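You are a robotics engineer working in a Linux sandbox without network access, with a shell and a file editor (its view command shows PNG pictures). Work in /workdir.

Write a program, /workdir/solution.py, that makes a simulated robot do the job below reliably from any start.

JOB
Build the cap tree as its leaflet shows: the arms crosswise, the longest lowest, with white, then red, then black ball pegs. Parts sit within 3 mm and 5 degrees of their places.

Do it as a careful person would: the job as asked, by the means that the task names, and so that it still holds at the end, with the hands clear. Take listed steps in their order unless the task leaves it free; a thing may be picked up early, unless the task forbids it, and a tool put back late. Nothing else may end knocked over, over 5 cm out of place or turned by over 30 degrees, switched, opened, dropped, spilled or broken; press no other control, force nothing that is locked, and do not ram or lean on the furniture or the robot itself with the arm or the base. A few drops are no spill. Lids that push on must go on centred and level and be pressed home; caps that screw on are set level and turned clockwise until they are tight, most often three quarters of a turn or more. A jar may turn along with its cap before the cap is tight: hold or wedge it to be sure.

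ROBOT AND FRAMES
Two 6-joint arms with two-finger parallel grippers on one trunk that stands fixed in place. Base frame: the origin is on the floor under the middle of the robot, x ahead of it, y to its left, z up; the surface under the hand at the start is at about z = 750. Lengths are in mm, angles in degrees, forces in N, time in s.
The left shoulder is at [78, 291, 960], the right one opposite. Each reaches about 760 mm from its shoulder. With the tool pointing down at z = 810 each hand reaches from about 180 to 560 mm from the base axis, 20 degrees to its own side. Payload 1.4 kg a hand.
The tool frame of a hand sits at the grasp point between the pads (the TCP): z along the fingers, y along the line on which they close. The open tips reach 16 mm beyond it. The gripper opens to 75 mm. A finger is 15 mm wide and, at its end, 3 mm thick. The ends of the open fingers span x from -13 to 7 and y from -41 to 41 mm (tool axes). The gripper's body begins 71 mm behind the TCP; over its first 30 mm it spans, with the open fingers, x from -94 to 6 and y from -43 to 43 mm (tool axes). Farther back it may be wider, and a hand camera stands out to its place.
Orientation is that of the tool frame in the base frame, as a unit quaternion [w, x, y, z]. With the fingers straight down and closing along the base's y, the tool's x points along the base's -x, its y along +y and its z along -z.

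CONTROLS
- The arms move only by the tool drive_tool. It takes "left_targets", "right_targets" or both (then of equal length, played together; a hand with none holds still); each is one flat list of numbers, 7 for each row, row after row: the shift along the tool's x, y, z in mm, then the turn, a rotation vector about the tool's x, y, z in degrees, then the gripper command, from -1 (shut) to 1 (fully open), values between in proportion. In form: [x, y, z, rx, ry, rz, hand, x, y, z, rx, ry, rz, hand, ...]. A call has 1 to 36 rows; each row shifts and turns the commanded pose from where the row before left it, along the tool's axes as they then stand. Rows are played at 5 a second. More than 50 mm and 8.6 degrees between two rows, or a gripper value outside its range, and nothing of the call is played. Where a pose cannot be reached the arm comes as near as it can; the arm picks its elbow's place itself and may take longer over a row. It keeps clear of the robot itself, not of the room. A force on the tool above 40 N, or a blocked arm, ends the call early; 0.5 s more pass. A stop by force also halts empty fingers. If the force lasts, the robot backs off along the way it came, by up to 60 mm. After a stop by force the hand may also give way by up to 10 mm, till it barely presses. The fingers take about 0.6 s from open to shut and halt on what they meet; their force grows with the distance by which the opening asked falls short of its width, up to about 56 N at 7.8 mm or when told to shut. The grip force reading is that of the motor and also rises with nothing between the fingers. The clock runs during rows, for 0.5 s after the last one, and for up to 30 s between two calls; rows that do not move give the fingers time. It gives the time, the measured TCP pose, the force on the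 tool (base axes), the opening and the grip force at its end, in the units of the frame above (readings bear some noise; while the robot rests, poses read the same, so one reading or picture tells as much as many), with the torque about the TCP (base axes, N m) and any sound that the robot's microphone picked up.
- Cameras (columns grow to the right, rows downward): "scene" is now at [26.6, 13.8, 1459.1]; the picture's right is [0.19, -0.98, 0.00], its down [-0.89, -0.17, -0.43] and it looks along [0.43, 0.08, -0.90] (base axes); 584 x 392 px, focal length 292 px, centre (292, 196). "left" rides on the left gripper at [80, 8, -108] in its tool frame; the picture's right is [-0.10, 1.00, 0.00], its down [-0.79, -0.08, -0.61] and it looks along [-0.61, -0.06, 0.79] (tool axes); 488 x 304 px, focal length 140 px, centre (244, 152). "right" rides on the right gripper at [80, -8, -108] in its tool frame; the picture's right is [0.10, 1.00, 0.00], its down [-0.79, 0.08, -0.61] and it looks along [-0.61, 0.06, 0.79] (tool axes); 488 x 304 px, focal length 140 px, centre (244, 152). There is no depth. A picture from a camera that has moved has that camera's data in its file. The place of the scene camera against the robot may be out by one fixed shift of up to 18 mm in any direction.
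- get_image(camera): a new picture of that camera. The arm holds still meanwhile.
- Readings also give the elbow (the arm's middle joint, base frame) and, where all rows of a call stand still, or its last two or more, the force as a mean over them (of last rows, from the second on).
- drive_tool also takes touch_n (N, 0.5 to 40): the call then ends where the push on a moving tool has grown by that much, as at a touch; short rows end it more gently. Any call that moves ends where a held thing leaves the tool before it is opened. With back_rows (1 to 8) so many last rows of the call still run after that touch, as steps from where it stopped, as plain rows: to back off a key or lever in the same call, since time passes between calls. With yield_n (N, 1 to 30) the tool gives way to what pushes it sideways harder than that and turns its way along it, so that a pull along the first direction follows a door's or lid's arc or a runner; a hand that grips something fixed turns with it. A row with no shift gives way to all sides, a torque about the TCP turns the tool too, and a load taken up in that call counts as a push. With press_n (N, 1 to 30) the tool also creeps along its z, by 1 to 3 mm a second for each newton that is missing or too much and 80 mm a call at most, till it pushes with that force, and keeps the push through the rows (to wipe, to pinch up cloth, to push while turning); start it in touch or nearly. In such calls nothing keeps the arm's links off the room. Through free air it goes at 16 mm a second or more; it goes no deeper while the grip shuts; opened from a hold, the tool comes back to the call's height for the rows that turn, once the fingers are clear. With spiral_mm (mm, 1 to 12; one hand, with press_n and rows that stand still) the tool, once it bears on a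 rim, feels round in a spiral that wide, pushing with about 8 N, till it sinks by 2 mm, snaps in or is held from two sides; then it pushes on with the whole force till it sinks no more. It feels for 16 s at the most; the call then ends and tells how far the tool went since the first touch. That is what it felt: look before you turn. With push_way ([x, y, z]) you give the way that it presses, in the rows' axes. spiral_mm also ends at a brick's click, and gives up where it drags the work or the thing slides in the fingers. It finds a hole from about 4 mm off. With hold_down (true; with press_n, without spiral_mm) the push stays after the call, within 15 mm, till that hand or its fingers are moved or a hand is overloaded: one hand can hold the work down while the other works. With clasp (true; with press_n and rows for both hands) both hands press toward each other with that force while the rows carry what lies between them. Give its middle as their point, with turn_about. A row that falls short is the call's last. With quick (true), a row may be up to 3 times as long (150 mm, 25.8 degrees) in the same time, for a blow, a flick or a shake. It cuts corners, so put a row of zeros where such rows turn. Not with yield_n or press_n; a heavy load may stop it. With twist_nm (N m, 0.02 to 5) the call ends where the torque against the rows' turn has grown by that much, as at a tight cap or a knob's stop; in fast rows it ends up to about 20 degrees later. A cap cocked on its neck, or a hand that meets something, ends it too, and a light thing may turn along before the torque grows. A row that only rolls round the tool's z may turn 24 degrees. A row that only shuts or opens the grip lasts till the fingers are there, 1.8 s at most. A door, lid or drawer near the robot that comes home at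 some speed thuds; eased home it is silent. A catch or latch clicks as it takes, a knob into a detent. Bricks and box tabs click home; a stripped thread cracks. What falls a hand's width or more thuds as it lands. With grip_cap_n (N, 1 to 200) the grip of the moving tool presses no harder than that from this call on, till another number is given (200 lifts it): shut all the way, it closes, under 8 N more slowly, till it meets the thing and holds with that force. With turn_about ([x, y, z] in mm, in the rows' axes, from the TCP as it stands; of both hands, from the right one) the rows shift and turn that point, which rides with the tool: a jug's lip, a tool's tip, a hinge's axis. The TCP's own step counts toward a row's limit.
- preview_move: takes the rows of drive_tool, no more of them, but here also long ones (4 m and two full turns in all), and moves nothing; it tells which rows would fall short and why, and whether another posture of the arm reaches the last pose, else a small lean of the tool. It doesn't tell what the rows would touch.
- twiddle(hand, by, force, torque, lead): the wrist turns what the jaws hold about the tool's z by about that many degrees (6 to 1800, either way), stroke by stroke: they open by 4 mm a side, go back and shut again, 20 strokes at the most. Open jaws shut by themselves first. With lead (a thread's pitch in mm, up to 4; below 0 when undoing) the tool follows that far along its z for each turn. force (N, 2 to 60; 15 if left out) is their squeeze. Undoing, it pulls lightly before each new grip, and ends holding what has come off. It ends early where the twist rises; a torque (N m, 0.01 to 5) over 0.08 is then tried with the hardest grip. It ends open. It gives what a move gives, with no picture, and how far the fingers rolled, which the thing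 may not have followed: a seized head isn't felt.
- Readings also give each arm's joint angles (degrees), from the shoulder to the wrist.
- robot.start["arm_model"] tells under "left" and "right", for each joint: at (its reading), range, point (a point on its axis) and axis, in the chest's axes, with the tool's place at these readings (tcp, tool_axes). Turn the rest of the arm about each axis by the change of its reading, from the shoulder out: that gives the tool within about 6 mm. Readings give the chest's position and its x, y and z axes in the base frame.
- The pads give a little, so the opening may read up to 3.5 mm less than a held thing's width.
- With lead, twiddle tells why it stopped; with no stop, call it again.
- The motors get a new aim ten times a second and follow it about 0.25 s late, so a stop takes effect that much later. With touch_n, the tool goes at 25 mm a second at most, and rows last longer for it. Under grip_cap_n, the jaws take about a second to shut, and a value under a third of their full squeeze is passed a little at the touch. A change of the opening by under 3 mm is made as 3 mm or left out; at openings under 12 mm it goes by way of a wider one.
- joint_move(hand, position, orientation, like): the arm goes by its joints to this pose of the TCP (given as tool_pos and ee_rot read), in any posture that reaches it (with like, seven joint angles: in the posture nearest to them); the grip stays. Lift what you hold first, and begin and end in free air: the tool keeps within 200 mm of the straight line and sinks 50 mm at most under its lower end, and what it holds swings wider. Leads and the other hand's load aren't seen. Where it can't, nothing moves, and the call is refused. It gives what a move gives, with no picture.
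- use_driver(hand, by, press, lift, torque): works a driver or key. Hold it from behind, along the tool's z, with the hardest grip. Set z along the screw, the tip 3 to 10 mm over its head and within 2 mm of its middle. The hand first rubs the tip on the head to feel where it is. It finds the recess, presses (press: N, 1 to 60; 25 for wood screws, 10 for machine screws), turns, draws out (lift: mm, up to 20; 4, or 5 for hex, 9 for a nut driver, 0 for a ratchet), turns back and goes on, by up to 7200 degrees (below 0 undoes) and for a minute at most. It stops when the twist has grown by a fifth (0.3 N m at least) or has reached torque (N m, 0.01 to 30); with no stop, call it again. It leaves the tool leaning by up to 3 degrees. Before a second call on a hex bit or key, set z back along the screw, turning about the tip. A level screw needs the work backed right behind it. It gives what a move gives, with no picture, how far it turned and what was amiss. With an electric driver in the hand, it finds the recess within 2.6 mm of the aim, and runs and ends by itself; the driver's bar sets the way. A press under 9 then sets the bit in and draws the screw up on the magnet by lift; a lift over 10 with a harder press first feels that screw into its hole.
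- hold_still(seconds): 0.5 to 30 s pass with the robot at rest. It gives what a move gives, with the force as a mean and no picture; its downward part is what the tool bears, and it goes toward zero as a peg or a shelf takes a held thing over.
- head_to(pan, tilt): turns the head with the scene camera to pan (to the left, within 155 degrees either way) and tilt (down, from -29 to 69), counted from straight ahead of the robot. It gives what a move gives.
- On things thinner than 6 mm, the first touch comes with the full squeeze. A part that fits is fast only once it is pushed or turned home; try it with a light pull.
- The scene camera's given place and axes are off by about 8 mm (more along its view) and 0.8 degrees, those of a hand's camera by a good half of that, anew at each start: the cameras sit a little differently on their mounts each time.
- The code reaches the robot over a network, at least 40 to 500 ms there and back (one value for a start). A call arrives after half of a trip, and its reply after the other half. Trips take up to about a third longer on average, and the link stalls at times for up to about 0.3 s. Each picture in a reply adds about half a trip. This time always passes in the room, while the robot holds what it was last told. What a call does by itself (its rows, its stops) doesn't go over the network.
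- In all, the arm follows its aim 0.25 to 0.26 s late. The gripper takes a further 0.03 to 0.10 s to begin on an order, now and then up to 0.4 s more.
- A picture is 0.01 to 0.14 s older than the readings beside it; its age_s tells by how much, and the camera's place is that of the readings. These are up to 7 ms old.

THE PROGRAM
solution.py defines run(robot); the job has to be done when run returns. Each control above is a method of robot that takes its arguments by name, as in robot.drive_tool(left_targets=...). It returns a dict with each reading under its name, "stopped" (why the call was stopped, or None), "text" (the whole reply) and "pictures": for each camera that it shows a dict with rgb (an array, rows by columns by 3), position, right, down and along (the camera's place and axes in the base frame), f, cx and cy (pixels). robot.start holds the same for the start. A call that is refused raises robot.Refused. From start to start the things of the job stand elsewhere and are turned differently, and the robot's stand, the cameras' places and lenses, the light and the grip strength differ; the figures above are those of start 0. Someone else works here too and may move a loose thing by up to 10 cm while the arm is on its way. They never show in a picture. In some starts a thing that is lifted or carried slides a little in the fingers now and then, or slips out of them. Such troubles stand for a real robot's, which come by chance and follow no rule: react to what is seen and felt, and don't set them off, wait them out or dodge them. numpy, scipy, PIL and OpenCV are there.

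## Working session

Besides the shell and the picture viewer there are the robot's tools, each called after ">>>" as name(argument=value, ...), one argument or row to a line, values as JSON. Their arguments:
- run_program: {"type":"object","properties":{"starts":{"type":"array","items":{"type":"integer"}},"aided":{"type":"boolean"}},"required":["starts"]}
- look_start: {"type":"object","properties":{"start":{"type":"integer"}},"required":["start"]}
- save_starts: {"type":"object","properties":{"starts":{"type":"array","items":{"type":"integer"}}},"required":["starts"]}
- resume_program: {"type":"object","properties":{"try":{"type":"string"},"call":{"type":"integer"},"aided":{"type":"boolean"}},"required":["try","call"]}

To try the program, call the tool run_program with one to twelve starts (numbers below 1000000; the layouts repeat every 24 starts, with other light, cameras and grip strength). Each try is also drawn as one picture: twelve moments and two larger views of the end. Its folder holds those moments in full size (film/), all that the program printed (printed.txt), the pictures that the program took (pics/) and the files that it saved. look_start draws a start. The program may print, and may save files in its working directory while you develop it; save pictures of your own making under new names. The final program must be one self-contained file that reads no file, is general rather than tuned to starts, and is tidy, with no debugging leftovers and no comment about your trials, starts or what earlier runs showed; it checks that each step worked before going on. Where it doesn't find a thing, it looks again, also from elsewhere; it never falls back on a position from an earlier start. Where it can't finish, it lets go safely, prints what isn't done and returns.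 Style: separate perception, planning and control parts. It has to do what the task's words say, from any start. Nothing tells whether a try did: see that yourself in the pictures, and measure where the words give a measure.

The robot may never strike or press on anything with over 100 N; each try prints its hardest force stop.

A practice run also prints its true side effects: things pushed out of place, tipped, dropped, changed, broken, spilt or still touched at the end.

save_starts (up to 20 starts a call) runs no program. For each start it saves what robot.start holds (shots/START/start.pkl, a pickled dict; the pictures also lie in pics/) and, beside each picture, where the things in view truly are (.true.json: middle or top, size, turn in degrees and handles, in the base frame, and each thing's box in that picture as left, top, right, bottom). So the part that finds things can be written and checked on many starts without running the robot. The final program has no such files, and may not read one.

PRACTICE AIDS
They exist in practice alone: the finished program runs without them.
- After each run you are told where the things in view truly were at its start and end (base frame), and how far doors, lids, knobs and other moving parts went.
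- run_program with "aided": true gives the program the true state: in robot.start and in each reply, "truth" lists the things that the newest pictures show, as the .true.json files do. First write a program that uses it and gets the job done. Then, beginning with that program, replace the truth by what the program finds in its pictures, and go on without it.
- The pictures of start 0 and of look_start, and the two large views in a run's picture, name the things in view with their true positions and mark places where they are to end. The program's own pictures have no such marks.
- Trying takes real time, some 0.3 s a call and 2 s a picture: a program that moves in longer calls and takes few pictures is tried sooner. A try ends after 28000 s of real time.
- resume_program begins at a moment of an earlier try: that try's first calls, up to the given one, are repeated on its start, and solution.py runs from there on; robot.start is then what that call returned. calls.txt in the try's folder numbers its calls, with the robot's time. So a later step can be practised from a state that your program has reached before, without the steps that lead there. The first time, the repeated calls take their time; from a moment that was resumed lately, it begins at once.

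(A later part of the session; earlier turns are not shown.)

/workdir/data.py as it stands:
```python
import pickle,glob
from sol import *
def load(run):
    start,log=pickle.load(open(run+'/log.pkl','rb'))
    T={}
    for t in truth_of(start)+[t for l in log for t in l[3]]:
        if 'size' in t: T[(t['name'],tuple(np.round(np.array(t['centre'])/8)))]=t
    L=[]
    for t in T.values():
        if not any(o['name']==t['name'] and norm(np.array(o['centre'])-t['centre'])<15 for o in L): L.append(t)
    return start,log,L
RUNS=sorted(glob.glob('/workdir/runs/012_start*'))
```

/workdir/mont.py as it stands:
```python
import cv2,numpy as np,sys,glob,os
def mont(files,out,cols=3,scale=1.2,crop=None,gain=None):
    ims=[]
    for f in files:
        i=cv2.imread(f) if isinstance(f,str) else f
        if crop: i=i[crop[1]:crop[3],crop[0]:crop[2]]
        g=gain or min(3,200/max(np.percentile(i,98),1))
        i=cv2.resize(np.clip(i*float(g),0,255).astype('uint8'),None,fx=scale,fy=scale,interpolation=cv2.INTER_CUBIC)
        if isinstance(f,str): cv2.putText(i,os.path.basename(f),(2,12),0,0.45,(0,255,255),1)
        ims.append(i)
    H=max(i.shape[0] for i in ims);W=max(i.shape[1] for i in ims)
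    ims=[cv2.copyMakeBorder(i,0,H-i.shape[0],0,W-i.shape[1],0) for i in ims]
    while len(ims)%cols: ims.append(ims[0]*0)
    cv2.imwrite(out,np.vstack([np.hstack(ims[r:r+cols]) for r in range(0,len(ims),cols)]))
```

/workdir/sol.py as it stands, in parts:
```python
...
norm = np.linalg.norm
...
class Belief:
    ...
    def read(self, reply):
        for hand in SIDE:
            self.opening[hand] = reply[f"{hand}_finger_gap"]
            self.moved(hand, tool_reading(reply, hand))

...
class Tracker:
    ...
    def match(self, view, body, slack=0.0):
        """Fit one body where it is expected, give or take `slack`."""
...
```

```bash
cd /workdir && cat src/m_handling.py src/n_job.py dbg.py; cat build.py sm.py ed.py
```

```text
# =============================================================================
# Control: picking up, seating and letting go
# =============================================================================

PROBE_DEPTH, PUSH_LAG = 6.0, 3.5
# Where a part is tried when it does not go in: along the camera's sight, across it, and turned.
PECKS = [(0, 0, 0), (0, 0, 0), (1.8, 0, 0), (-1.8, 0, 0), (0, 1.5, 2), (0, -1.5, -2), (3.3, 0, 0), (-3.3, 0, 0),
         (1.8, 1.8, -2), (-1.8, -1.8, 2), (1.8, -1.8, 0), (-1.8, 1.8, 0)]
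SEATED_MM, SEATED_DEGREES = 3.0, 5.0


class Misplaced(Trouble):
    """A thing is not where it was believed to be."""


def sits_right(place, body):
    off = place.offset(body, place.seat)
    return norm(off[:3]) < SEATED_MM and norm(off[3:]) < SEATED_DEGREES


class Handler:
    """One hand at work on one body."""

    def __init__(self, rig, hand, body, opening):
        self.rig, self.belief, self.tracker = rig, rig.belief, rig.tracker
        self.hand, self.arm, self.body, self.opening, self.width = hand, rig.arms[hand], body, opening, None

    # ---- picking up

    def pick(self, grip):
        """Take the body at this grip and lift it."""
        arm, body, planned = self.arm, self.body, self.body.T

        def tool(back):
            T = body.T @ grip
            return shifted(T, back * retreat(T[:3, :3]))

        arm.set_opening(self.opening)
        self.rig.travel(self.hand, self.belief.joints_for(self.hand, tool(STANDOFF)))
        for back in (22, 0):
            self._confirm(planned)
            arm.settle(tool(back), 1.5 if back else 0.5)
        self._close()
        if arm.slide(shifted(arm.tool, LIFT * Z)):
            raise Trouble(f"the {body.name} did not lift freely")
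        self._check_hold()
        view = self.rig.look(self.hand)
        self.tracker.recapture(view, body, self._slip(), 10)
        if not self.tracker.measure(view, body).found and not self.tracker.recapture(view, body, 9 * self._slip(), 80):
            raise Trouble(f"the {body.name} is not seen in the hand")
        debug_body(self.rig, "held", body)  #DBG

    def _confirm(self, planned):
        """Check with a picture that the body lies as it did when the grip was chosen."""
        body, view = self.body, self.rig.look(self.hand)
        slack = spread((35, 6, 1), (3, 1, 4), body.T[:3, :3]) if body.kind == "arm" else spread((7, 7, 1), (6, 6, 12))
        fit = self.tracker.match(view, body) if self.tracker.recapture(view, body, slack, 12) else view.fits[body]
        debug_body(self.rig, "confirm q%.2f c%.2f" % (fit.quality, fit.colour), body)  #DBG
        if not fit.found or fit.quality < 0.5:
            self.belief.forget(body)
            raise Misplaced(f"the {body.name} is not where it was")
        if self.rig.lost():
            raise Misplaced("something has been moved")
        off = gap_between(planned, body.T, body.centre)
        if norm(off[:3]) > 8 or norm(off[3:]) > 12:
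            raise Trouble(f"the {body.name} lies otherwise than thought")

    def _close(self):
        arm, body, belief = self.arm, self.body, self.belief
        arm.set_opening(0)
        self.width = arm.opening
        if not WIDTH[body.kind] - 5 < self.width < self.opening - JAW_ROOM + 4:
            arm.set_opening(self.opening)
            belief.forget(body)
            raise Misplaced(f"the fingers missed the {body.name}")
        belief.attach(body, self.hand)
        R = arm.tool[:3, :3]
        belief.loosen(body, spread((0.4, 2, 0.4), (2, 1, 2), R))
        if self.opening > WIDTH[body.kind] + JAW_ROOM:
            belief.loosen(body, spread(2, 7))

    def _slip(self):
        """How the body can slide and turn between the pads."""
        round_grip = self.body.kind in ("peg", "top")
        return spread((4, 0.5, 4), (6 if round_grip else 2, 8, 6 if round_grip else 2), self.arm.tool[:3, :3])

    def _check_hold(self):
        if self.arm.opening < WIDTH[self.body.kind] - 6:
            self.belief.forget(self.body)
            raise Misplaced(f"the {self.body.name} slipped out of the fingers")

    def _watch(self, place):
        """Bring the belief about the held body and the one that takes it up to date."""
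        self._check_hold()
        tracker, body, view = self.tracker, self.body, self.rig.look(self.hand)
        if not tracker.recapture(view, body, self._slip(), 4):
            fit = tracker.match(view, body)
            note("   in hand q%.2f c%.2f" % (fit.quality, fit.colour), fit.twist, fit.strayed)  #DBG
            if fit.strayed:
                tracker.measure(view, body, fit)
            if not fit.found and not tracker.recapture(view, body, 9 * self._slip(), 80):
                raise Trouble(f"the {body.name} is not seen in the hand")
        debug_seat(self.rig, place, body)  #DBG
        return view

    # ---- setting down

    def put(self, place, turn):
        """Set the held body at the place, turned there by `turn`, and let go of it."""
        def tool(height, aside=np.zeros(6)):
            seat = place.seat
            return twist(aside, seat[:3, 3]) @ shifted(seat @ turn, height * Z) @ inv(self.body.local)

        above = np.array([tool(place.depth + height) for height in (45, 34, 24, HOVER)])
        postures = self.belief.joints_for(self.hand, above)
        room = self.rig.room(self.hand).clearance(postures) + np.minimum(joint_margin(postures), 6) * 3
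        self.rig.travel(self.hand, postures[room.argmax()])
        self._find_base(place, self._watch(place))
        self.arm.settle(tool(place.depth + 11), 2)
        self._watch(place)
        aside = self._enter(place, tool) if place.depth else np.zeros(6)
        self._lower(place, lambda height: tool(height, aside / 2))
        self._release(place)

    def _find_base(self, place, view):
        """Make sure that the tree stands where it is believed to."""
        foot = place.support
        if foot.kind == "foot":
            self.tracker.recapture(view, foot, spread((8, 8, 0.3), (0.1, 0.1, 6)), 6)
            fits = [self.tracker.match(view, body) for body in self.belief.family(foot)]
            if sum(fit.size * fit.found for fit in fits) < 0.5 * sum(fit.size for fit in fits):
                raise Misplaced("the tree is not where it was")

    def _height(self, place):
        return place.offset(self.body, place.seat)[2]

    def _enter(self, place, tool):
        """Start the body into its seat. Returns the twist aside at which it went in."""
        arm, belief = self.arm, self.belief
        sight = unit((place.T[:3, 3] - belief.frame(("camera", self.hand))[:3, 3]) * [1, 1, 0])
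        for along, across, yaw in PECKS:
            aside = np.r_[along * sight + across * np.cross(Z, sight), 0, 0, yaw]
            arm.settle(tool(place.depth + 4, aside), 0.8)
            self._watch(place)
            arm.settle(tool(place.depth + 3, aside), 0.35, 4)
            debug_seat(self.rig, place, self.body, arm.reply, "ready")  #DBG
            arm.slide(tool(place.depth - PROBE_DEPTH, aside), 2.5)
            debug_seat(self.rig, place, self.body, arm.reply, "probe")  #DBG
            self._allow_for_touch(place)
            if self._height(place) < place.depth - PROBE_DEPTH / 2:
                self._watch(place)
                if self._height(place) < place.depth - PROBE_DEPTH / 2:
                    return aside
            note("MISS", self.body.name, along, across, yaw)  #DBG
            arm.slide(shifted(arm.tool, (PROBE_DEPTH + 3) * Z), 4)
            self._allow_for_touch(place)
        raise Trouble(f"the {self.body.name} does not go into its seat")

    def _allow_for_touch(self, place):
        """A touch may tip a loose arm, shift the foot and bend the robot's arm a little."""
        if place.base.kind == "arm":
            self.belief.loosen(place.base, spread(0.2, (0.5, 2.5, 0.4), place.base.T[:3, :3]))
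        if place.support.kind == "foot":
            self.belief.loosen(place.support, spread((0.3, 0.3, 0.02), (0.03, 0.03, 0.15)))

    def _lower(self, place, tool):
        """Go down till the body rests."""
        arm = self.arm
        for _ in range(12):
            target = max(self._height(place) - 7, -0.5)
            stopped = arm.slide(tool(target), 2.5)
            note("   lower", target, self._height(place), arm.force)  #DBG
            if stopped or target < 0 or self._height(place) > target + PUSH_LAG:
                break
        self._check_hold()
        arm.play([shifted(arm.aim, max(arm.reading[2, 3] - arm.aim[2, 3] - 1, 0) * Z)])

    def _release(self, place):
        arm, body, belief = self.arm, self.body, self.belief
        debug_seat(self.rig, place, body, arm.reply, "down")  #DBG
        arm.set_opening(self.opening)
        on_tree = place.support.kind == "foot"
        belief.attach(body, place.base if on_tree else None)
        belief.loosen(body, spread(1.2, 1.5) if place.depth else spread(2.5, 5))
        self._allow_for_touch(place)
        self.back_off()
        view = self.rig.look(self.hand)
        self.tracker.recapture(view, body, spread(5, 7), 6)
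        debug_seat(self.rig, place, body, None, "after")  #DBG
        if not self.tracker.match(view, body).found:
            belief.forget(body)
            raise Misplaced(f"the {body.name} did not stay where it was put")
        if not on_tree:
            self.tracker.rest_on_ground(body)
        elif sits_right(place, body):
            place.part = body
        else:
            belief.attach(body, None)
            raise Trouble(f"the {body.name} does not sit right")

    def back_off(self):
        """Draw the open hand back, as far as it reaches."""
        T = self.arm.tool
        ways = np.array([shifted(T, back * retreat(T[:3, :3])) for back in (STANDOFF, 0.8 * STANDOFF, 0.6 * STANDOFF)])
        margins = np.minimum(joint_margin(self.belief.joints_for(self.hand, ways)), 3)
        self.arm.slide(ways[margins.argmax()])


# =============================================================================
# The job
# =============================================================================

MOST_STEPS, MOST_TROUBLES = 60, 14


class Job:
    """Fills the tree's places one after another, and recovers from what goes wrong."""

    def __init__(self, robot):
        self.rig = Rig(robot)
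        self.belief, self.scout = self.rig.belief, Scout(self.rig)
        self.places, self.fetched, self.handler, self.unsure = [], Counter(), None, True

    def build(self):
        troubles = 0
        for _ in range(MOST_STEPS):
            try:
                if self._step():
                    break
            except Trouble as trouble:
                print(f"Trying again: {trouble}.")
                note("TROUBLE", trouble)  #DBG
                troubles += 1
                self.unsure = self.unsure or isinstance(trouble, Misplaced)
                if troubles > MOST_TROUBLES:
                    break
                self._recover()

    def _step(self):
        """Do the next thing that is needed. Returns whether the tree is done."""
        if self.unsure or self.rig.lost() or self.scout.missing():
            self.scout.survey()
            self.unsure = False
            debug_state(self)  #DBG
        if self.scout.missing():
            raise Misplaced("not found: " + ", ".join(self.scout.missing()))
        for place in self.places:
            if place.part not in self.belief.bodies:
                place.part = None
        if self.places and all(place.part for place in self.places):
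            return True
        self._carry_out(*self._next_move())
        return False

    def _next_move(self):
        """The next move, and the place of the tree that it serves."""
        belief, space = self.belief, self.rig.space
        if any(place.part for place in self.places):
            plan = Rehearsal(belief, space, self.places)
        else:
            plan = min((Rehearsal(belief, space, tree_places(belief.of_kind("foot")[0], heading)) for heading in (0, 90)),
                       key=lambda plan: plan.cost)
            self.places = plan.places
        note("PLAN", " ".join("%s %.1f%s" % (p.name[0] + p.name.split()[-1][0], plan.costs[p], "E" * (plan.parts[p] in plan.early)) for p in plan.places))  #DBG
        for place in plan.places[1:]:
            body = plan.parts[place]
            if body in plan.early and self.fetched[body] < 1:
                move = self.rig.planner(body).fetch(place, HOPELESS, plan.planner(body, place))
                if move.body:
                    return move, place
        place = plan.places[0]
        planner = self.rig.planner(plan.parts[place])
        move = planner.direct(place) if self.fetched[planner.body] >= 2 else Move(HOPELESS)
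        move = move if move.body else planner.bring(place)
        if not move.body:
            raise Misplaced(f"no way to bring the {place.name} to its place")
        return move, place

    def _carry_out(self, move, goal):
        debug_move(move, goal)  #DBG
        handler = self.handler = Handler(self.rig, move.hand, move.body, move.opening)
        self.goal = goal
        handler.pick(move.grip)
        self.fetched[move.body] += move.place is not goal
        move = self.rig.planner(move.body, present_grip(move.body, move.opening)).direct(move.place)
        if not move.body:
            raise Trouble(f"the {goal.name} sits badly in the hand")
        handler.put(move.place, move.turn)
        self.handler = None

    def _recover(self):
        """Get the hand clear and empty."""
        handler, self.handler = self.handler, None
        if not handler:
            return
        arm, body = handler.arm, handler.body
        if body.parent in SIDE and body in self.belief.bodies:
            arm.slide(shifted(arm.tool, 15 * Z))
            move = self.rig.planner(body, present_grip(body, handler.opening)).detour(self.goal, HOPELESS, self.rig.planner(body))
            handler.put(move.place, move.turn)
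        else:
            arm.set_opening(handler.opening)
            handler.back_off()

    def leave(self):
        for hand in SIDE:
            self.rig.park(hand)
        left = [place.name for place in self.places if not place.part]
        print("Not done: " + ", ".join(left) if left else "The cap tree is built.")
        debug_end(self)  #DBG


def run(robot):
    job = Job(robot)
    job.build()
    job.leave()
import pickle as _pk
def draw(view,things,scale=2,crop=None,colour=(0,255,0)):
    im=cv2.resize(np.clip(view.rgb[...,::-1]*1.25,0,255).astype('uint8'),None,fx=scale,fy=scale,interpolation=cv2.INTER_CUBIC)
    if len(things):
        a,b=view.outline(things)
        for p,q in zip(view.project(a*.75+b*.25)[0],view.project(a*.25+b*.75)[0]):
            if abs(p-q).max()<40: cv2.line(im,tuple((((p+.5)*scale-.5)*16).astype(int)),tuple((((q+.5)*scale-.5)*16).astype(int)),colour,1,cv2.LINE_AA,4)
    if crop is not None: im=im[int(crop[1]*scale):int(crop[3]*scale),int(crop[0]*scale):int(crop[2]*scale)]
    return im
KIND={'tree foot':'foot','trunk block':'block','ball peg':'white peg','tree top':'top','cap tree board':'board','long arm':'long arm','medium arm':'medium arm','short arm':'short arm'}
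def true_bodies(things,tilted=False):
    out=[]
    for t in things:
        if t['name'] in KIND and 'size' in t and (tilted or not t['tilt']):
            k=KIND[t['name']];c=np.array(t['centre']);c[2]=t['foot_top_z'][0]
            b=Body(k,pose(rot((t['yaw']+(90 if k=='board' else 0))*Z),c));b.truth=t;out.append(b)
    return out
np.set_printoptions(precision=1,suppress=True,linewidth=250)
_LOG=[]
def note(*a):
    s=' '.join(('%.2f'%x if isinstance(x,float) else str(x)) for x in a)
    with open('log.txt','a') as f: f.write(s+'\n')
class NoClutter:
    def distance(self,p): return np.full(len(p),1e3)
def truth_of(r):
    t=r.get('truth') or []
    return t if isinstance(t,list) else t['things']
def why(P,hand,q):
    room=P.rooms[hand];T,places,axes=room.belief.arm(hand,q);centres,radii=link_spheres(places,axes);g=place_points(T,room.points);out=[]
    for nm,X_,r in(('grip',g,room.radii),('link',centres[:,:7],radii[:7]+4)):
        d=room.gaps(X_,r)
        if d.min()<9:
            i=np.unravel_index(d.argmin(),d.shape);p=X_[i];b=min(P.others,key=lambda b:b.distance(p));e=b.distance(p)-r[i[1]]
            out.append('%s@%d %s gap %.0f (%s %.0f, z %.0f)'%(nm,i[0],np.int32(room.points[i[1]]) if nm=='grip' else i[1],d.min(),b.name,e,p[2]))
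    return 'm%.0f '%joint_margin(q).min()+'; '.join(out)
def explain(P,T,rise=LIFT,own=0):
    for hand in SIDE:
        c=P.access(hand,T,rise,slice(None))+own;j,k=np.unravel_index(c.argmin(),c.shape)
        if not np.isfinite(c.min()): print('   ',hand,'no reach');continue
        at=T@P.turns[k]@P.grips.poses[j];G=P.grips.poses[j];q=P.belief.joints_for(hand,np.array([at,shifted(at,STANDOFF*retreat(at[:3,:3])*(.6 if T[2,3]>840 else 1)),shifted(at,rise*Z)]))
        print('   ',hand,'%.1f tilt %d'%(c.min(),np.degrees(np.arctan2(G[0,2],-G[2,2]))),'z',np.round(at[:3,2]*100),why(P,hand,q))
import time as _time
_N=[0];_T0=_time.time();_TRUE={}
def _ab(b): return b.name[0]+b.kind[0]
def _mid(b): return apply(b.T,[0,0,b.shape.height/2])
def _yaw(T): return np.degrees(np.arctan2(T[1,0],T[0,0]))
def _true(b,L,within=30):
    T=[t for t in L if 'size' in t and KIND.get(t['name'],' x').split()[-1]==b.kind and (b.kind!='arm' or t['name']==b.name)]
    t=min(T,key=lambda t:norm(_mid(b)-t['centre']),default=None)
    return t if t and norm(_mid(b)-t['centre'])<within else None
def _err(b,L):
    t=_true(b,L,45)
    if not t: return None
    return np.r_[_mid(b)-t['centre'],((_yaw(b.T)-t['yaw']+45)%90-45)*(b.kind!='peg'),angle(b.axis,Z)-t['tilt']]
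def debug_view(rig,view):
    _N[0]+=1
    cv2.imwrite('o%03d_%s.jpg'%(_N[0],view.camera),draw(view,[b.solid for b in rig.belief.bodies],2),[1,85])
    note('look',_N[0],view.camera,'t%d'%(_time.time()-_T0),'reg %.2f'%view.registration.quality,' '.join('%s:%d/%d%s'%(_ab(b),100*f.quality,100*f.colour,'!'*int(f.strayed)+'?'*(not f.found)) for b,f in view.fits.items() if f.size>5))
    for t in rig.truth:
        if 'size' in t: _TRUE[t['name'],tuple(np.round(np.array(t['centre'])/10))]=t
def debug_body(rig,tag,b):
    e=_err(b,rig.truth or [])
    if e is None and tag[:4]=='take': e=_err(b,list(_TRUE.values()))
    e0=_err(rig.tracker.board,list(_TRUE.values()))
    note('  ',tag,b.name,b.centre,'tilt %d'%angle(b.axis,Z),'err',e if e is None or e0 is None else e-np.r_[e0[:2],0,0,0])
def debug_seat(rig,place,b,reply=None,tag='watch'):
    L=truth_of(reply) if reply else rig.truth;e,f=_err(b,L),_err(place.base,L);r=None
    if e is not None and f is not None:
        r=e-f;r[:3]-=np.radians(f[3])*np.cross(Z,_mid(b)-_mid(place.base))
    note('  ',tag,b.name,'off',place.offset(b,place.seat),'bt %.1f'%angle(place.base.axis,Z),'relerr',r)
def debug_move(m,goal):
    G=m.grip;at=m.body.T@G;to=m.place.T@m.turn@G
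    note('MOVE',m.body.name,m.body.centre,m.hand,'cost %.1f'%m.cost,'direct' if m.place is goal else 'stop %s t%d'%(m.place.T[:3,3],angle(m.place.T[:3,2],Z)),'griptilt %d'%angle(G[:3,2],-Z),'op %d'%m.opening,'z',np.round(at[:3,2]*100),np.round(to[:3,2]*100))
def debug_state(job,tag=None):
    B=job.belief;ix=lambda k:B.bodies.index(k) if isinstance(k,Body) else k
    _pk.dump(dict(P=B.P,slots={ix(k):v for k,v in B.slots.items()},error={k:v for k,v in B.error.items() if not isinstance(k,Body)},joints=B.joints,opening=B.opening,mount=B.mount,
        bodies=[(b.name,b.T,b.local,ix(b.parent)) for b in B.bodies],field=np.float16(job.scout.clutter.field),places=[(p.local,ix(p.part) if p.part in B.bodies else None) for p in job.places]),open('state%s.pkl'%(tag or 's%d'%job.scout.surveys),'wb'))
def load_state(f):
    d=_pk.load(open(f,'rb'));B=Belief.__new__(Belief);B.bodies=[Body(n,T) for n,T,_,_ in d['bodies']];ob=lambda k:B.bodies[k] if isinstance(k,int) else k
    for b,(_,_,l,p) in zip(B.bodies,d['bodies']): b.local,b.parent=l,ob(p)
    B.P,B.error,B.joints,B.opening,B.mount=d['P'],d['error'],d['joints'],d['opening'],d['mount'];B.slots={ob(k):v for k,v in d['slots'].items()}
    C=Clutter();C.field=np.float64(d['field']);S=Space();S.set_clutter(C);places=[]
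    if d['places']:
        places=tree_places(B.of_kind('foot')[0],_yaw(d['places'][0][0]))
        for p,(_,k) in zip(places,d['places']): p.part=ob(k)
    return B,C,S,places
def debug_end(job):
    job.rig.look('scene')
    for p in job.places:
        if p.part: note('END',p.name,p.offset(p.part,p.T),p.offset(p.part,p.seat))
    print('pics',_N[0],'t',int(_time.time()-_T0))
import glob,sys,re
"""build.py [extra.py ...]: dev build keeps the DEBUG lines; 'final' strips them."""
src=''.join(open(f).read() for f in sorted(glob.glob('/workdir/src/[a-z]_*.py')))
args=sys.argv[1:]
if args==['final']:
    src=''.join(l for l in src.splitlines(True) if not l.rstrip().endswith('#DBG'))
    open('/workdir/solution.py','w').write(src.rstrip()+'\n')
else:
    src+='\n'+open('/workdir/dbg.py').read()
    open('/workdir/sol.py','w').write(src)
    open('/workdir/solution.py','w').write(src+''.join('\n'+open(f).read() for f in args))
"""sm.py RUN: one short digest for each start of a run"""
import sys,glob,re
for d in sorted(glob.glob('/workdir/runs/%s_*'%sys.argv[1])):
    L=open(d+'/log.txt').read().splitlines();out=[];n=0
    for l in L:
        if l.startswith('look'): n=l.split()[1]
        if l.startswith('MOVE'):
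            m=re.match(r'MOVE (.*?) \[.*?\] (\w)\w+ cost (\S+) (\w+)',l);w=m[1].split();out.append('%s%s:%s%s%s'%(w[0][0],w[-1][0],m[2],m[3],'' if m[4]=='direct' else 'S'))
        elif l.startswith('MISS'): out.append('x')
        elif l.startswith('TROUBLE'): out.append('\n   [%s @%s]'%(l[8:],n))
        elif l.startswith('gone'): out.append('<%s @%s>'%(l,n))
        elif 'recapture' in l and l.endswith('True'): out.append('(re %s @%s)'%(' '.join(l.split()[1:3]),n))
    E=[[float(x) for x in re.findall(r'-?\d+\.\d*',l)] for l in L if l.startswith('END')]
    print(d.split('/')[-1],' '.join(out),'| n=%d'%len(E),*(['worst %.1fmm %.1fdeg'%(max(sum(x*x for x in e[:3])**.5 for e in E),max(max(map(abs,e[3:6])) for e in E))] if E else []))
def sub(f,a,b):
    f=f if '/' in f or f=='dbg.py' else 'src/'+f
    s=open(f).read();assert s.count(a)==1,(f,a,s.count(a));open(f,'w').write(s.replace(a,b))
def cut(f,a,b,new):
    f=f if '/' in f or f=='dbg.py' else 'src/'+f
    s=open(f).read();i=s.index(a);j=s.index(b,i) if b else len(s);open(f,'w').write(s[:i]+new+s[j:])
```

```bash
cd /workdir && python3 sm.py 015; grep -E "^MOVE|ready|probe|MISS|after|TROUBLE" runs/015_start44/log.txt | cut -c1-170 | head -90
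```

```text
015_start24 bb:l3.5S la:l0.3 (re long arm @22) 
   [the long arm does not sit right @22] la:l1.0 (re long arm @25) bb:r0.0 wp:l0.0 wp:l0.0 x x ma:l0.5 (re medium arm @65) bb:l0.0 rp:l3.5 
   [the red peg is not where it was @74] rp:l3.6 
   [the red peg is not where it was @80] rp:r2.8 x rp:r4.0 
   [the red peg is not where it was @96] rp:r3.9 
   [the red peg is not where it was @102] rp:r3.9 
   [the red peg is not where it was @108] rp:r3.9 
   [the red peg is not where it was @114] rp:r3.9 
   [the red peg is not where it was @120] rp:r3.9 
   [the red peg is not where it was @126] rp:r4.0 
   [the red peg is not where it was @132] rp:r4.1 
   [the red peg is not where it was @138] rp:r4.0 
   [the red peg is not where it was @144] rp:r3.9 
   [the red peg is not where it was @150] rp:r3.9 
   [the red peg is not where it was @156] rp:r3.8 
   [the red peg is not where it was @162] | n=7 worst 3.7mm 1.8deg
015_start41 bb:r12.4S 
   [the block lies otherwise than thought @11] bb:r12.4S (re block here @15) la:l0.2 x x bb:r0.0 wp:r0.5 x wp:r0.0 x ma:l1.3 
   [the left hand met something @56] ma:l1.3 x (re medium arm @65) bb:r1.7 rp:l0.0 
   [the left arm was stopped on its way (left hand out of reach, approached as far as the arm can) @73] | n=0
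015_start44 la:l0.3 bb:r0.3 x wp:r0.2 (re white peg @31) x x x wp:r0.0 ma:l0.7 (re medium arm @52) (re medium arm @55) bb:r0.0 rp:r4.4 x rp:r0.0 sa:r3.7 
   [no free way for the right arm @81] sa:r3.7 
   [no free way for the right arm @81] sa:r3.7 
   [no free way for the right arm @81] | n=0
MOVE long arm [374.2 178.5 765.7] left cost 0.3 direct griptilt 20 op 51 z [ 34.  -0. -94.] [ 34.   0. -94.]
   ready long arm off [-0.9  0.3 33.6  0.2  0.1 -0.1] bt 0.3 relerr [ 1.2 -0.9 -0.4 -1.1 -0.8]
   probe long arm off [ 0.6 -0.9 27.7  0.2 -0.  -0.1] bt 0.3 relerr [ 0.6 -1.1 -1.3 -1.1 -0.8]
   after long arm off [ 1.3  0.1 -0.4  1.9 -0.   0.2] bt 0.2 relerr [ 1.3 -0.3 -0.4 -0.8  1.9]
MOVE block [ 539.6 -100.1  800.4] right cost 0.3 direct griptilt 40 op 51 z [ 45.  45. -77.] [ 64.   1. -77.]
   ready block off [ 0.3 -0.4 20.6 -0.1  0.1 -0.2] bt 0.2 relerr [ 1.3  1.4  0.6 -1.2 -0.1]
   probe block off [-1.5  0.4 17.1  0.3 -0.2  0.3] bt 0.2 relerr [-0.7  2.9 -0.9 -0.7  0.3]
MISS block 0 0 0
   ready block off [-0.8  0.3 20.  -0.1  0.2  0.3] bt 0.2 relerr [ 1.2  2.1  1.  -0.7 -0. ]
   probe block off [ 1.   1.  12.9  0.5 -0.3 -0.2] bt 0.2 relerr [ 0.6  1.3 -0.2 -1.2 -0.4]
   after block off [ 0.1  0.1  0.5 -0.3 -0.   0.7] bt 0.2 relerr [-0.1  0.1  0.5 -0.3  0. ]
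MOVE white peg [ 315.5 -269.5  802.3] right cost 0.2 direct griptilt 40 op 55 z [ 34. -55. -76.] [ 56.  32. -76.]
   ready white peg off [-0.   0.8 15.9  0.1 -0.2  0. ] bt 1.6 relerr [-2.1  0.   2.1  0.3 -2.1]
   probe white peg off [ 1.1  1.  10.2  0.1 -0.3  0. ] bt 1.6 relerr [-1.1 -0.9  1.4  0.3 -0.1]
MISS white peg 0 0 0
   ready white peg off [ 0.3 -0.2 16.1  0.2 -0.1  0. ] bt 2.1 relerr [-1.8  0.1  2.5  0.1 -2.2]
   probe white peg off [ 1.2  0.3 10.9  0.1 -0.3  0. ] bt 2.1 relerr [-1.  -0.3  1.3  0.1 -1.1]
MISS white peg 0 0 0
   ready white peg off [ 1.5  0.8 16.3 -0.  -0.   0. ] bt 2.2 relerr [-0.6 -1.7  2.8  0.1 -2. ]
   probe white peg off [ 2.3  0.8  9.8  0.3 -0.4  0. ] bt 2.2 relerr [ 0.  -1.9  2.3  0.1 -0.2]
MISS white peg 1.80 0 0
   ready white peg off [-1.3 -0.4 16.1  0.1 -0.2  0. ] bt 2.3 relerr [-1.1  0.9  2.2  0.6 -1.2]
   probe white peg off [-1.8 -0.7  9.8  0.1 -0.   0. ] bt 2.3 relerr [-1.5  0.7  0.9  0.6 -1.1]
   after white peg off [ 1.4 -1.9  0.5 -1.  -1.4  0.1] bt 2.6 relerr [1.2 0.1 0.3 0.6 0.7]
MOVE white peg [ 243.6 -193.   802.5] right cost 0.0 direct griptilt 29 op 55 z [-11.  49. -87.] [ 48.  13. -87.]
   ready white peg off [ 0.4 -0.2 16.4  0.1 -0.2  0. ] bt 1.9 relerr [-1.1 -1.2  0.5  0.9 -1.2]
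   probe white peg off [-0.4 -0.3  7.1 -0.1  0.3 -0. ] bt 1.9 relerr [-0.6 -1.2  0.1  0.9 -0.7]
   after white peg off [-1.6  0.2  1.4 -0.1  0.9  0. ] bt 0.5 relerr [-2.3  1.2  0.6  0.2 -0. ]
MOVE medium arm [392.7 268.1 765.3] left cost 0.7 direct griptilt 35 op 51 z [ 57.  -9. -82.] [ -0. -57. -82.]
   ready medium arm off [-0.3 -0.6 36.2 -0.  -0.  -0.2] bt 0.7 relerr [ 0.   1.3 -0.8  0.  -1. ]
   probe medium arm off [-1.4  0.3 25.  -0.  -0.   0.3] bt 0.7 relerr [-1.1  1.2 -1.  -0.5 -1. ]
   after medium arm off [ 1.1  2.3  0.7 -0.  -4.3 -0.2] bt 0.6 relerr [ 0.9  2.3  0.7 -0.   3. ]
MOVE block [ 375.9 -336.8  800.7] right cost 0.0 direct griptilt 29 op 51 z [ 45.  23. -87.] [ 50.  -0. -87.]
   ready block off [-0.3 -0.3 21.  -0.1  0.2 -0.2] bt 0.7 relerr [ 0.6  0.5  0.  -0.1 -0.8]
   probe block off [ 0.2 -0.3 10.5 -0.3 -0.1  0.1] bt 0.7 relerr [ 0.8  0.7  0.5  0.2 -0.8]
   after block off [-0.1  0.6 -0.5  0.5  0.2  0.4] bt 0.7 relerr [ 0.8  0.9 -0.5  0.5 -0. ]
MOVE red peg [ 237.8 -457.8  769.6] right cost 4.4 direct griptilt 64 op 55 z [ 17. -19. -97.] [ 88. -18. -43.]
   ready red peg off [ 0.1  0.6 15.9 -0.  -0.   0. ] bt 0.3 relerr [-2.   0.7 -0.1  0.6 -0.9]
   probe red peg off [ 0.7  1.5  6.6  0.4 -0.3  0. ] bt 0.3 relerr [-1.5  2.4  1.6  0.6  3.3]
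MISS red peg 0 0 0
   ready red peg off [-0.8  0.1 16.   0.2  0.3 -0. ] bt 3.0 relerr [-0.4 -0.9 -1.4  0.7 -3.1]
   probe red peg off [-0.3 -0.8  5.5 -0.2 -0.   0. ] bt 3.0 relerr [-0.  -0.6 -1.   0.7 -2.8]
   after red peg off [-0.3  0.4  0.   0.2  0.1 -0. ] bt 1.4 relerr [ 0.3 -0.4 -0.5  0.8  0.1]
MOVE red peg [ 454.5 -243.9  800.3] right cost 0.0 direct griptilt 29 op 55 z [ 50.  -2. -87.] [ 25.  43. -87.]
   ready red peg off [-0.4  0.2 17.   0.2 -0.2 -0. ] bt 0.9 relerr [ 0.8 -0.8  1.1  0.8 -0.3]
   probe red peg off [-0.7 -1.1  7.7 -0.3 -0.1  0. ] bt 0.9 relerr [-1.4 -0.8  0.9 -0.2 -0.9]
   after red peg off [ 0.7 -0.6  1.8  0.6 -1.1 -0. ] bt 0.9 relerr [ 1.  -1.3  0.7  0.8  1.2]
MOVE short arm [372.8 117.4 765.3] right cost 3.7 direct griptilt 50 op 51 z [ 77.  -2. -64.] [ 77.  -1. -64.]
TROUBLE no free way for the right arm
MOVE short arm [372.8 117.4 765.3] right cost 3.7 direct griptilt 50 op 51 z [ 77.  -2. -64.] [ 77.  -1. -64.]
TROUBLE no free way for the right arm
MOVE short arm [372.8 117.4 765.3] right cost 3.7 direct griptilt 50 op 51 z [ 77.  -2. -64.] [ 77.  -1. -64.]
TROUBLE no free way for the right arm
```

```bash
cd /workdir && cat t7.py t16.py t6.py; ls v | head -80; ls runs/015_start44 | head -20
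```

```text
from data import *
import sys,time,sol
S=Space()
ab=lambda n:n[:1]+n.split()[-1][0]
print({k:len(g.poses) for k,g in {**GRIPS,'r':ROUGH_GRIPS['block']}.items()})
for n in sys.argv[1:]:
    B,C=pickle.load(open('v/state%s.pkl'%n,'rb'));foot=B.of_kind('foot')[0];S.set_clutter(C)
    for b in B.bodies: b.shape=Body(b.name,b.T).shape
    t=time.time();R=[Rehearsal(B,S,tree_places(foot,hd)) for hd in(0,90)];r=min(R,key=lambda r:r.cost)
    print(n,'yaw%4d'%((np.degrees(np.arctan2(r.places[0].T[1,0],r.places[0].T[0,0]))+90)%180-90),'%.0f/%.0f %.0fs'%(r.cost,max(x.cost for x in R),time.time()-t),' '.join('%s %.1f%s'%(ab(p.name),r.costs[p],'E' if r.parts[p] in r.early else '') for p in r.places),flush=True)
    for p in r.places:
        b=r.parts[p]
        if b in r.early:
            t=time.time();m=Planner(B,S,B.bodies,b).fetch(p,HOPELESS,r.planner(b,p))
            print('   early',b.name,b.centre,'%.1f %.0fs'%(m.cost,time.time()-t),*([m.hand,m.opening,m.place.T[:3,3],'tilt',int(angle(m.place.T[:3,2],Z))] if m.body else []))
from data import *
out=pickle.load(open('v/lid.pkl','rb'))
def rep(n,field,T):
    h=(field<0).sum(2)*8;g=area_grid(8.0);r=[]
    c,lab,st,_=cv2.connectedComponentsWithStats(cv2.morphologyEx(np.uint8(h>20),cv2.MORPH_OPEN,np.ones((6,6),np.uint8)))
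    for k in range(1,c):
        p=g[lab==k];lo,hi=p.min(0)-4,p.max(0)+4
        r.append('%s-%s h%d'%(np.int32(lo),np.int32(hi),np.median(h[lab==k])))
        if norm(p.mean(0)-T[:2,3])<150: gap=lo-(T[:2,3]-[183,116])
    print(n,'gap near,side',gap,*r)
for n,(views,bodies,T) in out.items():
    B,C=pickle.load(open('v/state%s.pkl'%n,'rb'));rep(n,C.field,T)
for n in ('44','24','41'):
    B,C,S,_=load_state('runs/015_start%s/states1.pkl'%n);rep(n,C.field,B.bodies[0].T@inv(out[n][1][0].T)@out[n][2])
from data import *
import sys,time
from mont import mont
def ground(B,b,lev):
    H=B.sway(b,b.T[:3,3])[2:5];B.settle(H,np.r_[lev-b.T[2,3],rotvec(turn_onto(b.axis,Z))[:2]],(.3,.05,.05))
def err(b,L):
    mid=apply(b.T,[0,0,b.shape.height/2]);T=[t for t in L if KIND.get(t['name'],'').split()[-1:]==[b.kind] and (b.kind!='arm' or t['name']==b.name)]
    if not T: return 99,'none'
    t=min(T,key=lambda t:norm(mid-t['centre']));e=mid-t['centre']-OFF
    yaw=np.degrees(np.arctan2(b.T[1,0],b.T[0,0]));dy=(yaw-t['yaw']+45)%90-45 if b.kind!='peg' and not t['tilt'] else 0;dt=angle(b.axis,Z)-t['tilt']
    return max(norm(e)/8,abs(dy)/8,abs(dt)/12),'%s %s dy%.0f tilt %d/%d m%.2f'%(b.name,e,dy,angle(b.axis,Z),t['tilt'],getattr(b,'merit',0))
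ims=[]
for run in [RUNS[int(a)] for a in sys.argv[1:]] or RUNS:
    t0=time.time();start,log,L=load(run);L.append(dict(name='cap tree board',centre=[465,70,761],size=0,yaw=-90,tilt=0,foot_top_z=[750,773]));B=Belief(start);tr=Tracker(B);views=[];note('RUN',run)
    for k,(c,J,p,_) in enumerate(log):
        if k in(1,4): continue
        for h in SIDE: B.moved(h,forward(h,J[h])[0])
        v=tr.frame(c,p)
        if k==0:
            bd=Body('board',find_board(v));B.add(bd,spread(6,1),('camera','scene'));tr.rest_on_ground(bd);tr.absorb(v)
            for b in find_parts([v],B.bodies,['foot',*ARM_LENGTH]): B.add(b,rest_spread(b),bd);tr.rest_on_ground(b)
        views.append(tr.absorb(v))
    t1=time.time()
    for b in find_parts(tr.renew(views),B.bodies,['top']+2*['block','red peg','white peg','black peg']): B.add(b,rest_spread(b),bd);tr.rest_on_ground(b)
    OFF=0;OFF=np.r_[(bd.T[:3,3]-[t for t in L if t['name']=='cap tree board'][0]['centre'])[:2],0]
    E=[err(b,L) for b in B.bodies]
    print(run[-2:],len(B.bodies),'%.0f+%.0fs'%(t1-t0,time.time()-t1),'minmerit %.2f'%min(b.merit for b in B.bodies[1:]),' | '.join(s for e,s in E if e>1))
    t2=time.time();C=Clutter();C.carve(views,B.bodies);h=(C.field<0).sum(2)*8
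    im=cv2.applyColorMap(np.uint8(np.clip(np.sqrt(h/288)*255,0,255)),cv2.COLORMAP_TURBO)[::-1,::-1];im=cv2.resize(im,None,fx=3.4,fy=3.4,interpolation=0)
    for b in B.bodies:
        for H in b.shape.hulls:
            P=apply(b.T,H);uv=np.c_[720-P[:,1],860-P[:,0]]/8*3.4;cv2.polylines(im,[cv2.convexHull(np.int32(uv))],True,(255,255,255),1)
    ims.append(im);pickle.dump((B,C),open('v/state%s.pkl'%run[-2:],'wb'))
mont(ims,'v/a%s.png'%(sys.argv[1]),3,1,gain=1)
a.png
a0.png
a6.png
b.png
h.png
lid.pkl
m.png
m0.png
m1.png
state24.pkl
state26.pkl
state28.pkl
state29.pkl
state34.pkl
state36.pkl
state38.pkl
state39.pkl
state41.pkl
state43.pkl
state44.pkl
state46.pkl
calls.txt
film
film.png
log.txt
o001_left.jpg
o002_left.jpg
o003_right.jpg
o004_right.jpg
o005_right.jpg
o006_right.jpg
o007_right.jpg
o008_right.jpg
o009_right.jpg
o010_right.jpg
o011_left.jpg
o012_left.jpg
o013_left.jpg
o014_left.jpg
o015_left.jpg
o016_left.jpg
```

```bash
cd /workdir && cat > t17.py <<'E'
import re,glob,numpy as np,sys
np.set_printoptions(precision=1,suppress=True,linewidth=200)
R=[]
for f in sorted(glob.glob('runs/%s_*/log.txt'%sys.argv[1])):
    L=open(f).read().splitlines()
    for i,l in enumerate(L):
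        if l.startswith('play'):
            m=re.match(r'play (\w+) (\d+) .* lag \[(.*?)\] F \[(.*?)\]',l);lag=np.array(m[3].split(),float);F=np.array(m[4].split(),float)
            R.append((int(m[2]),np.linalg.norm(lag[:3]),np.linalg.norm(lag[3:]),np.linalg.norm(F),f[5:16],i))
A=np.array([r[:4] for r in R])
for lo,hi in((1,2),(3,5),(6,12),(13,35),(36,36)):
    k=(A[:,0]>=lo)&(A[:,0]<=hi);print(lo,hi,k.sum(),*[np.percentile(A[k,j],[50,90,99,100]) for j in(1,2,3)] if k.any() else '')
for r in R:
    if r[0]>5 and r[1]>5: print(r[0],'%.1f %.1f %.1f'%r[1:4],r[4:])
E
python3 t17.py 015; grep -h "recapture.*True" runs/015*/log.txt | cut -c1-150; for s in 24 41 44; do wc -l runs/015_start$s/calls.txt; tail -1 runs/015_start$s/calls.txt | cut -c1-100; done
```

```text
1 2 304 [ 1.8  4.   7.8 25.3] [0.4 0.9 5.7 6. ] [2.  4.3 6.  6.3]
3 5 318 [  1.7   3.4  24.4 134. ] [ 0.4  0.8  5.9 30.5] [ 1.5  3.3  8.2 27.8]
6 12 81 [ 1.7  3.4  8.2 19. ] [0.3 0.5 5.5 5.6] [1.6 3.  5.6 6.4]
13 35 144 [  1.7   3.1  14.6 576.5] [ 0.3  0.6  5.3 42.3] [ 1.6  2.9  5.4 15.1]
36 36 5 [1.2 3.6 4.8 5. ] [0.4 0.9 1.1 1.2] [3.2 4.6 5.  5. ]
14 19.7 4.9 15.1 ('015_start41', 401)
6 19.0 5.5 1.6 ('015_start41', 409)
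27 7.7 5.4 5.0 ('015_start41', 429)
6 5.4 5.6 2.0 ('015_start41', 486)
18 6.9 5.3 1.7 ('015_start41', 493)
30 576.5 42.3 2.4 ('015_start41', 557)
   recapture long arm here 41.8 0.91 best 60.4 0.94 c0.93 [ 2.6 -0.6  0.7 -9.9 -0.4 -0.1] True
   recapture long arm here 30.7 0.84 best 45.7 0.88 c0.77 [-3.  -0.   0.9  8.6  0.5 -0.1] True
   recapture medium arm here 30.9 0.79 best 41.4 0.81 c0.92 [ 0.2  3.3  1.   0.  -3.7  0. ] True
   recapture block here 0.3 0.48 best 31.6 0.74 c0.39 [ 0.7  0.9 -2.7 -3.   1.   0.4] True
   recapture medium arm here 30.2 0.83 best 38.8 0.83 c0.97 [ 0.5  1.8  0.8 -0.3 -3.4  0. ] True
   recapture white peg here 9.7 0.73 best 15.5 0.82 c0.69 [-0.   0.1  0.6 -2.1 -2.5  5.9] True
   recapture medium arm here 19.3 0.83 best 26.4 0.83 c0.94 [-0.   0.7 -2.7 -0.8 -0.2 -0.1] True
   recapture medium arm here 31.7 0.84 best 41.1 0.85 c0.92 [ 0.4  1.9  1.1  0.1 -3.9 -0. ] True
536 runs/015_start24/calls.txt
536 960.5 s get_image
305 runs/015_start41/calls.txt
305 437.9 s drive_tool
334 runs/015_start44/calls.txt
334 532.2 s drive_tool
```

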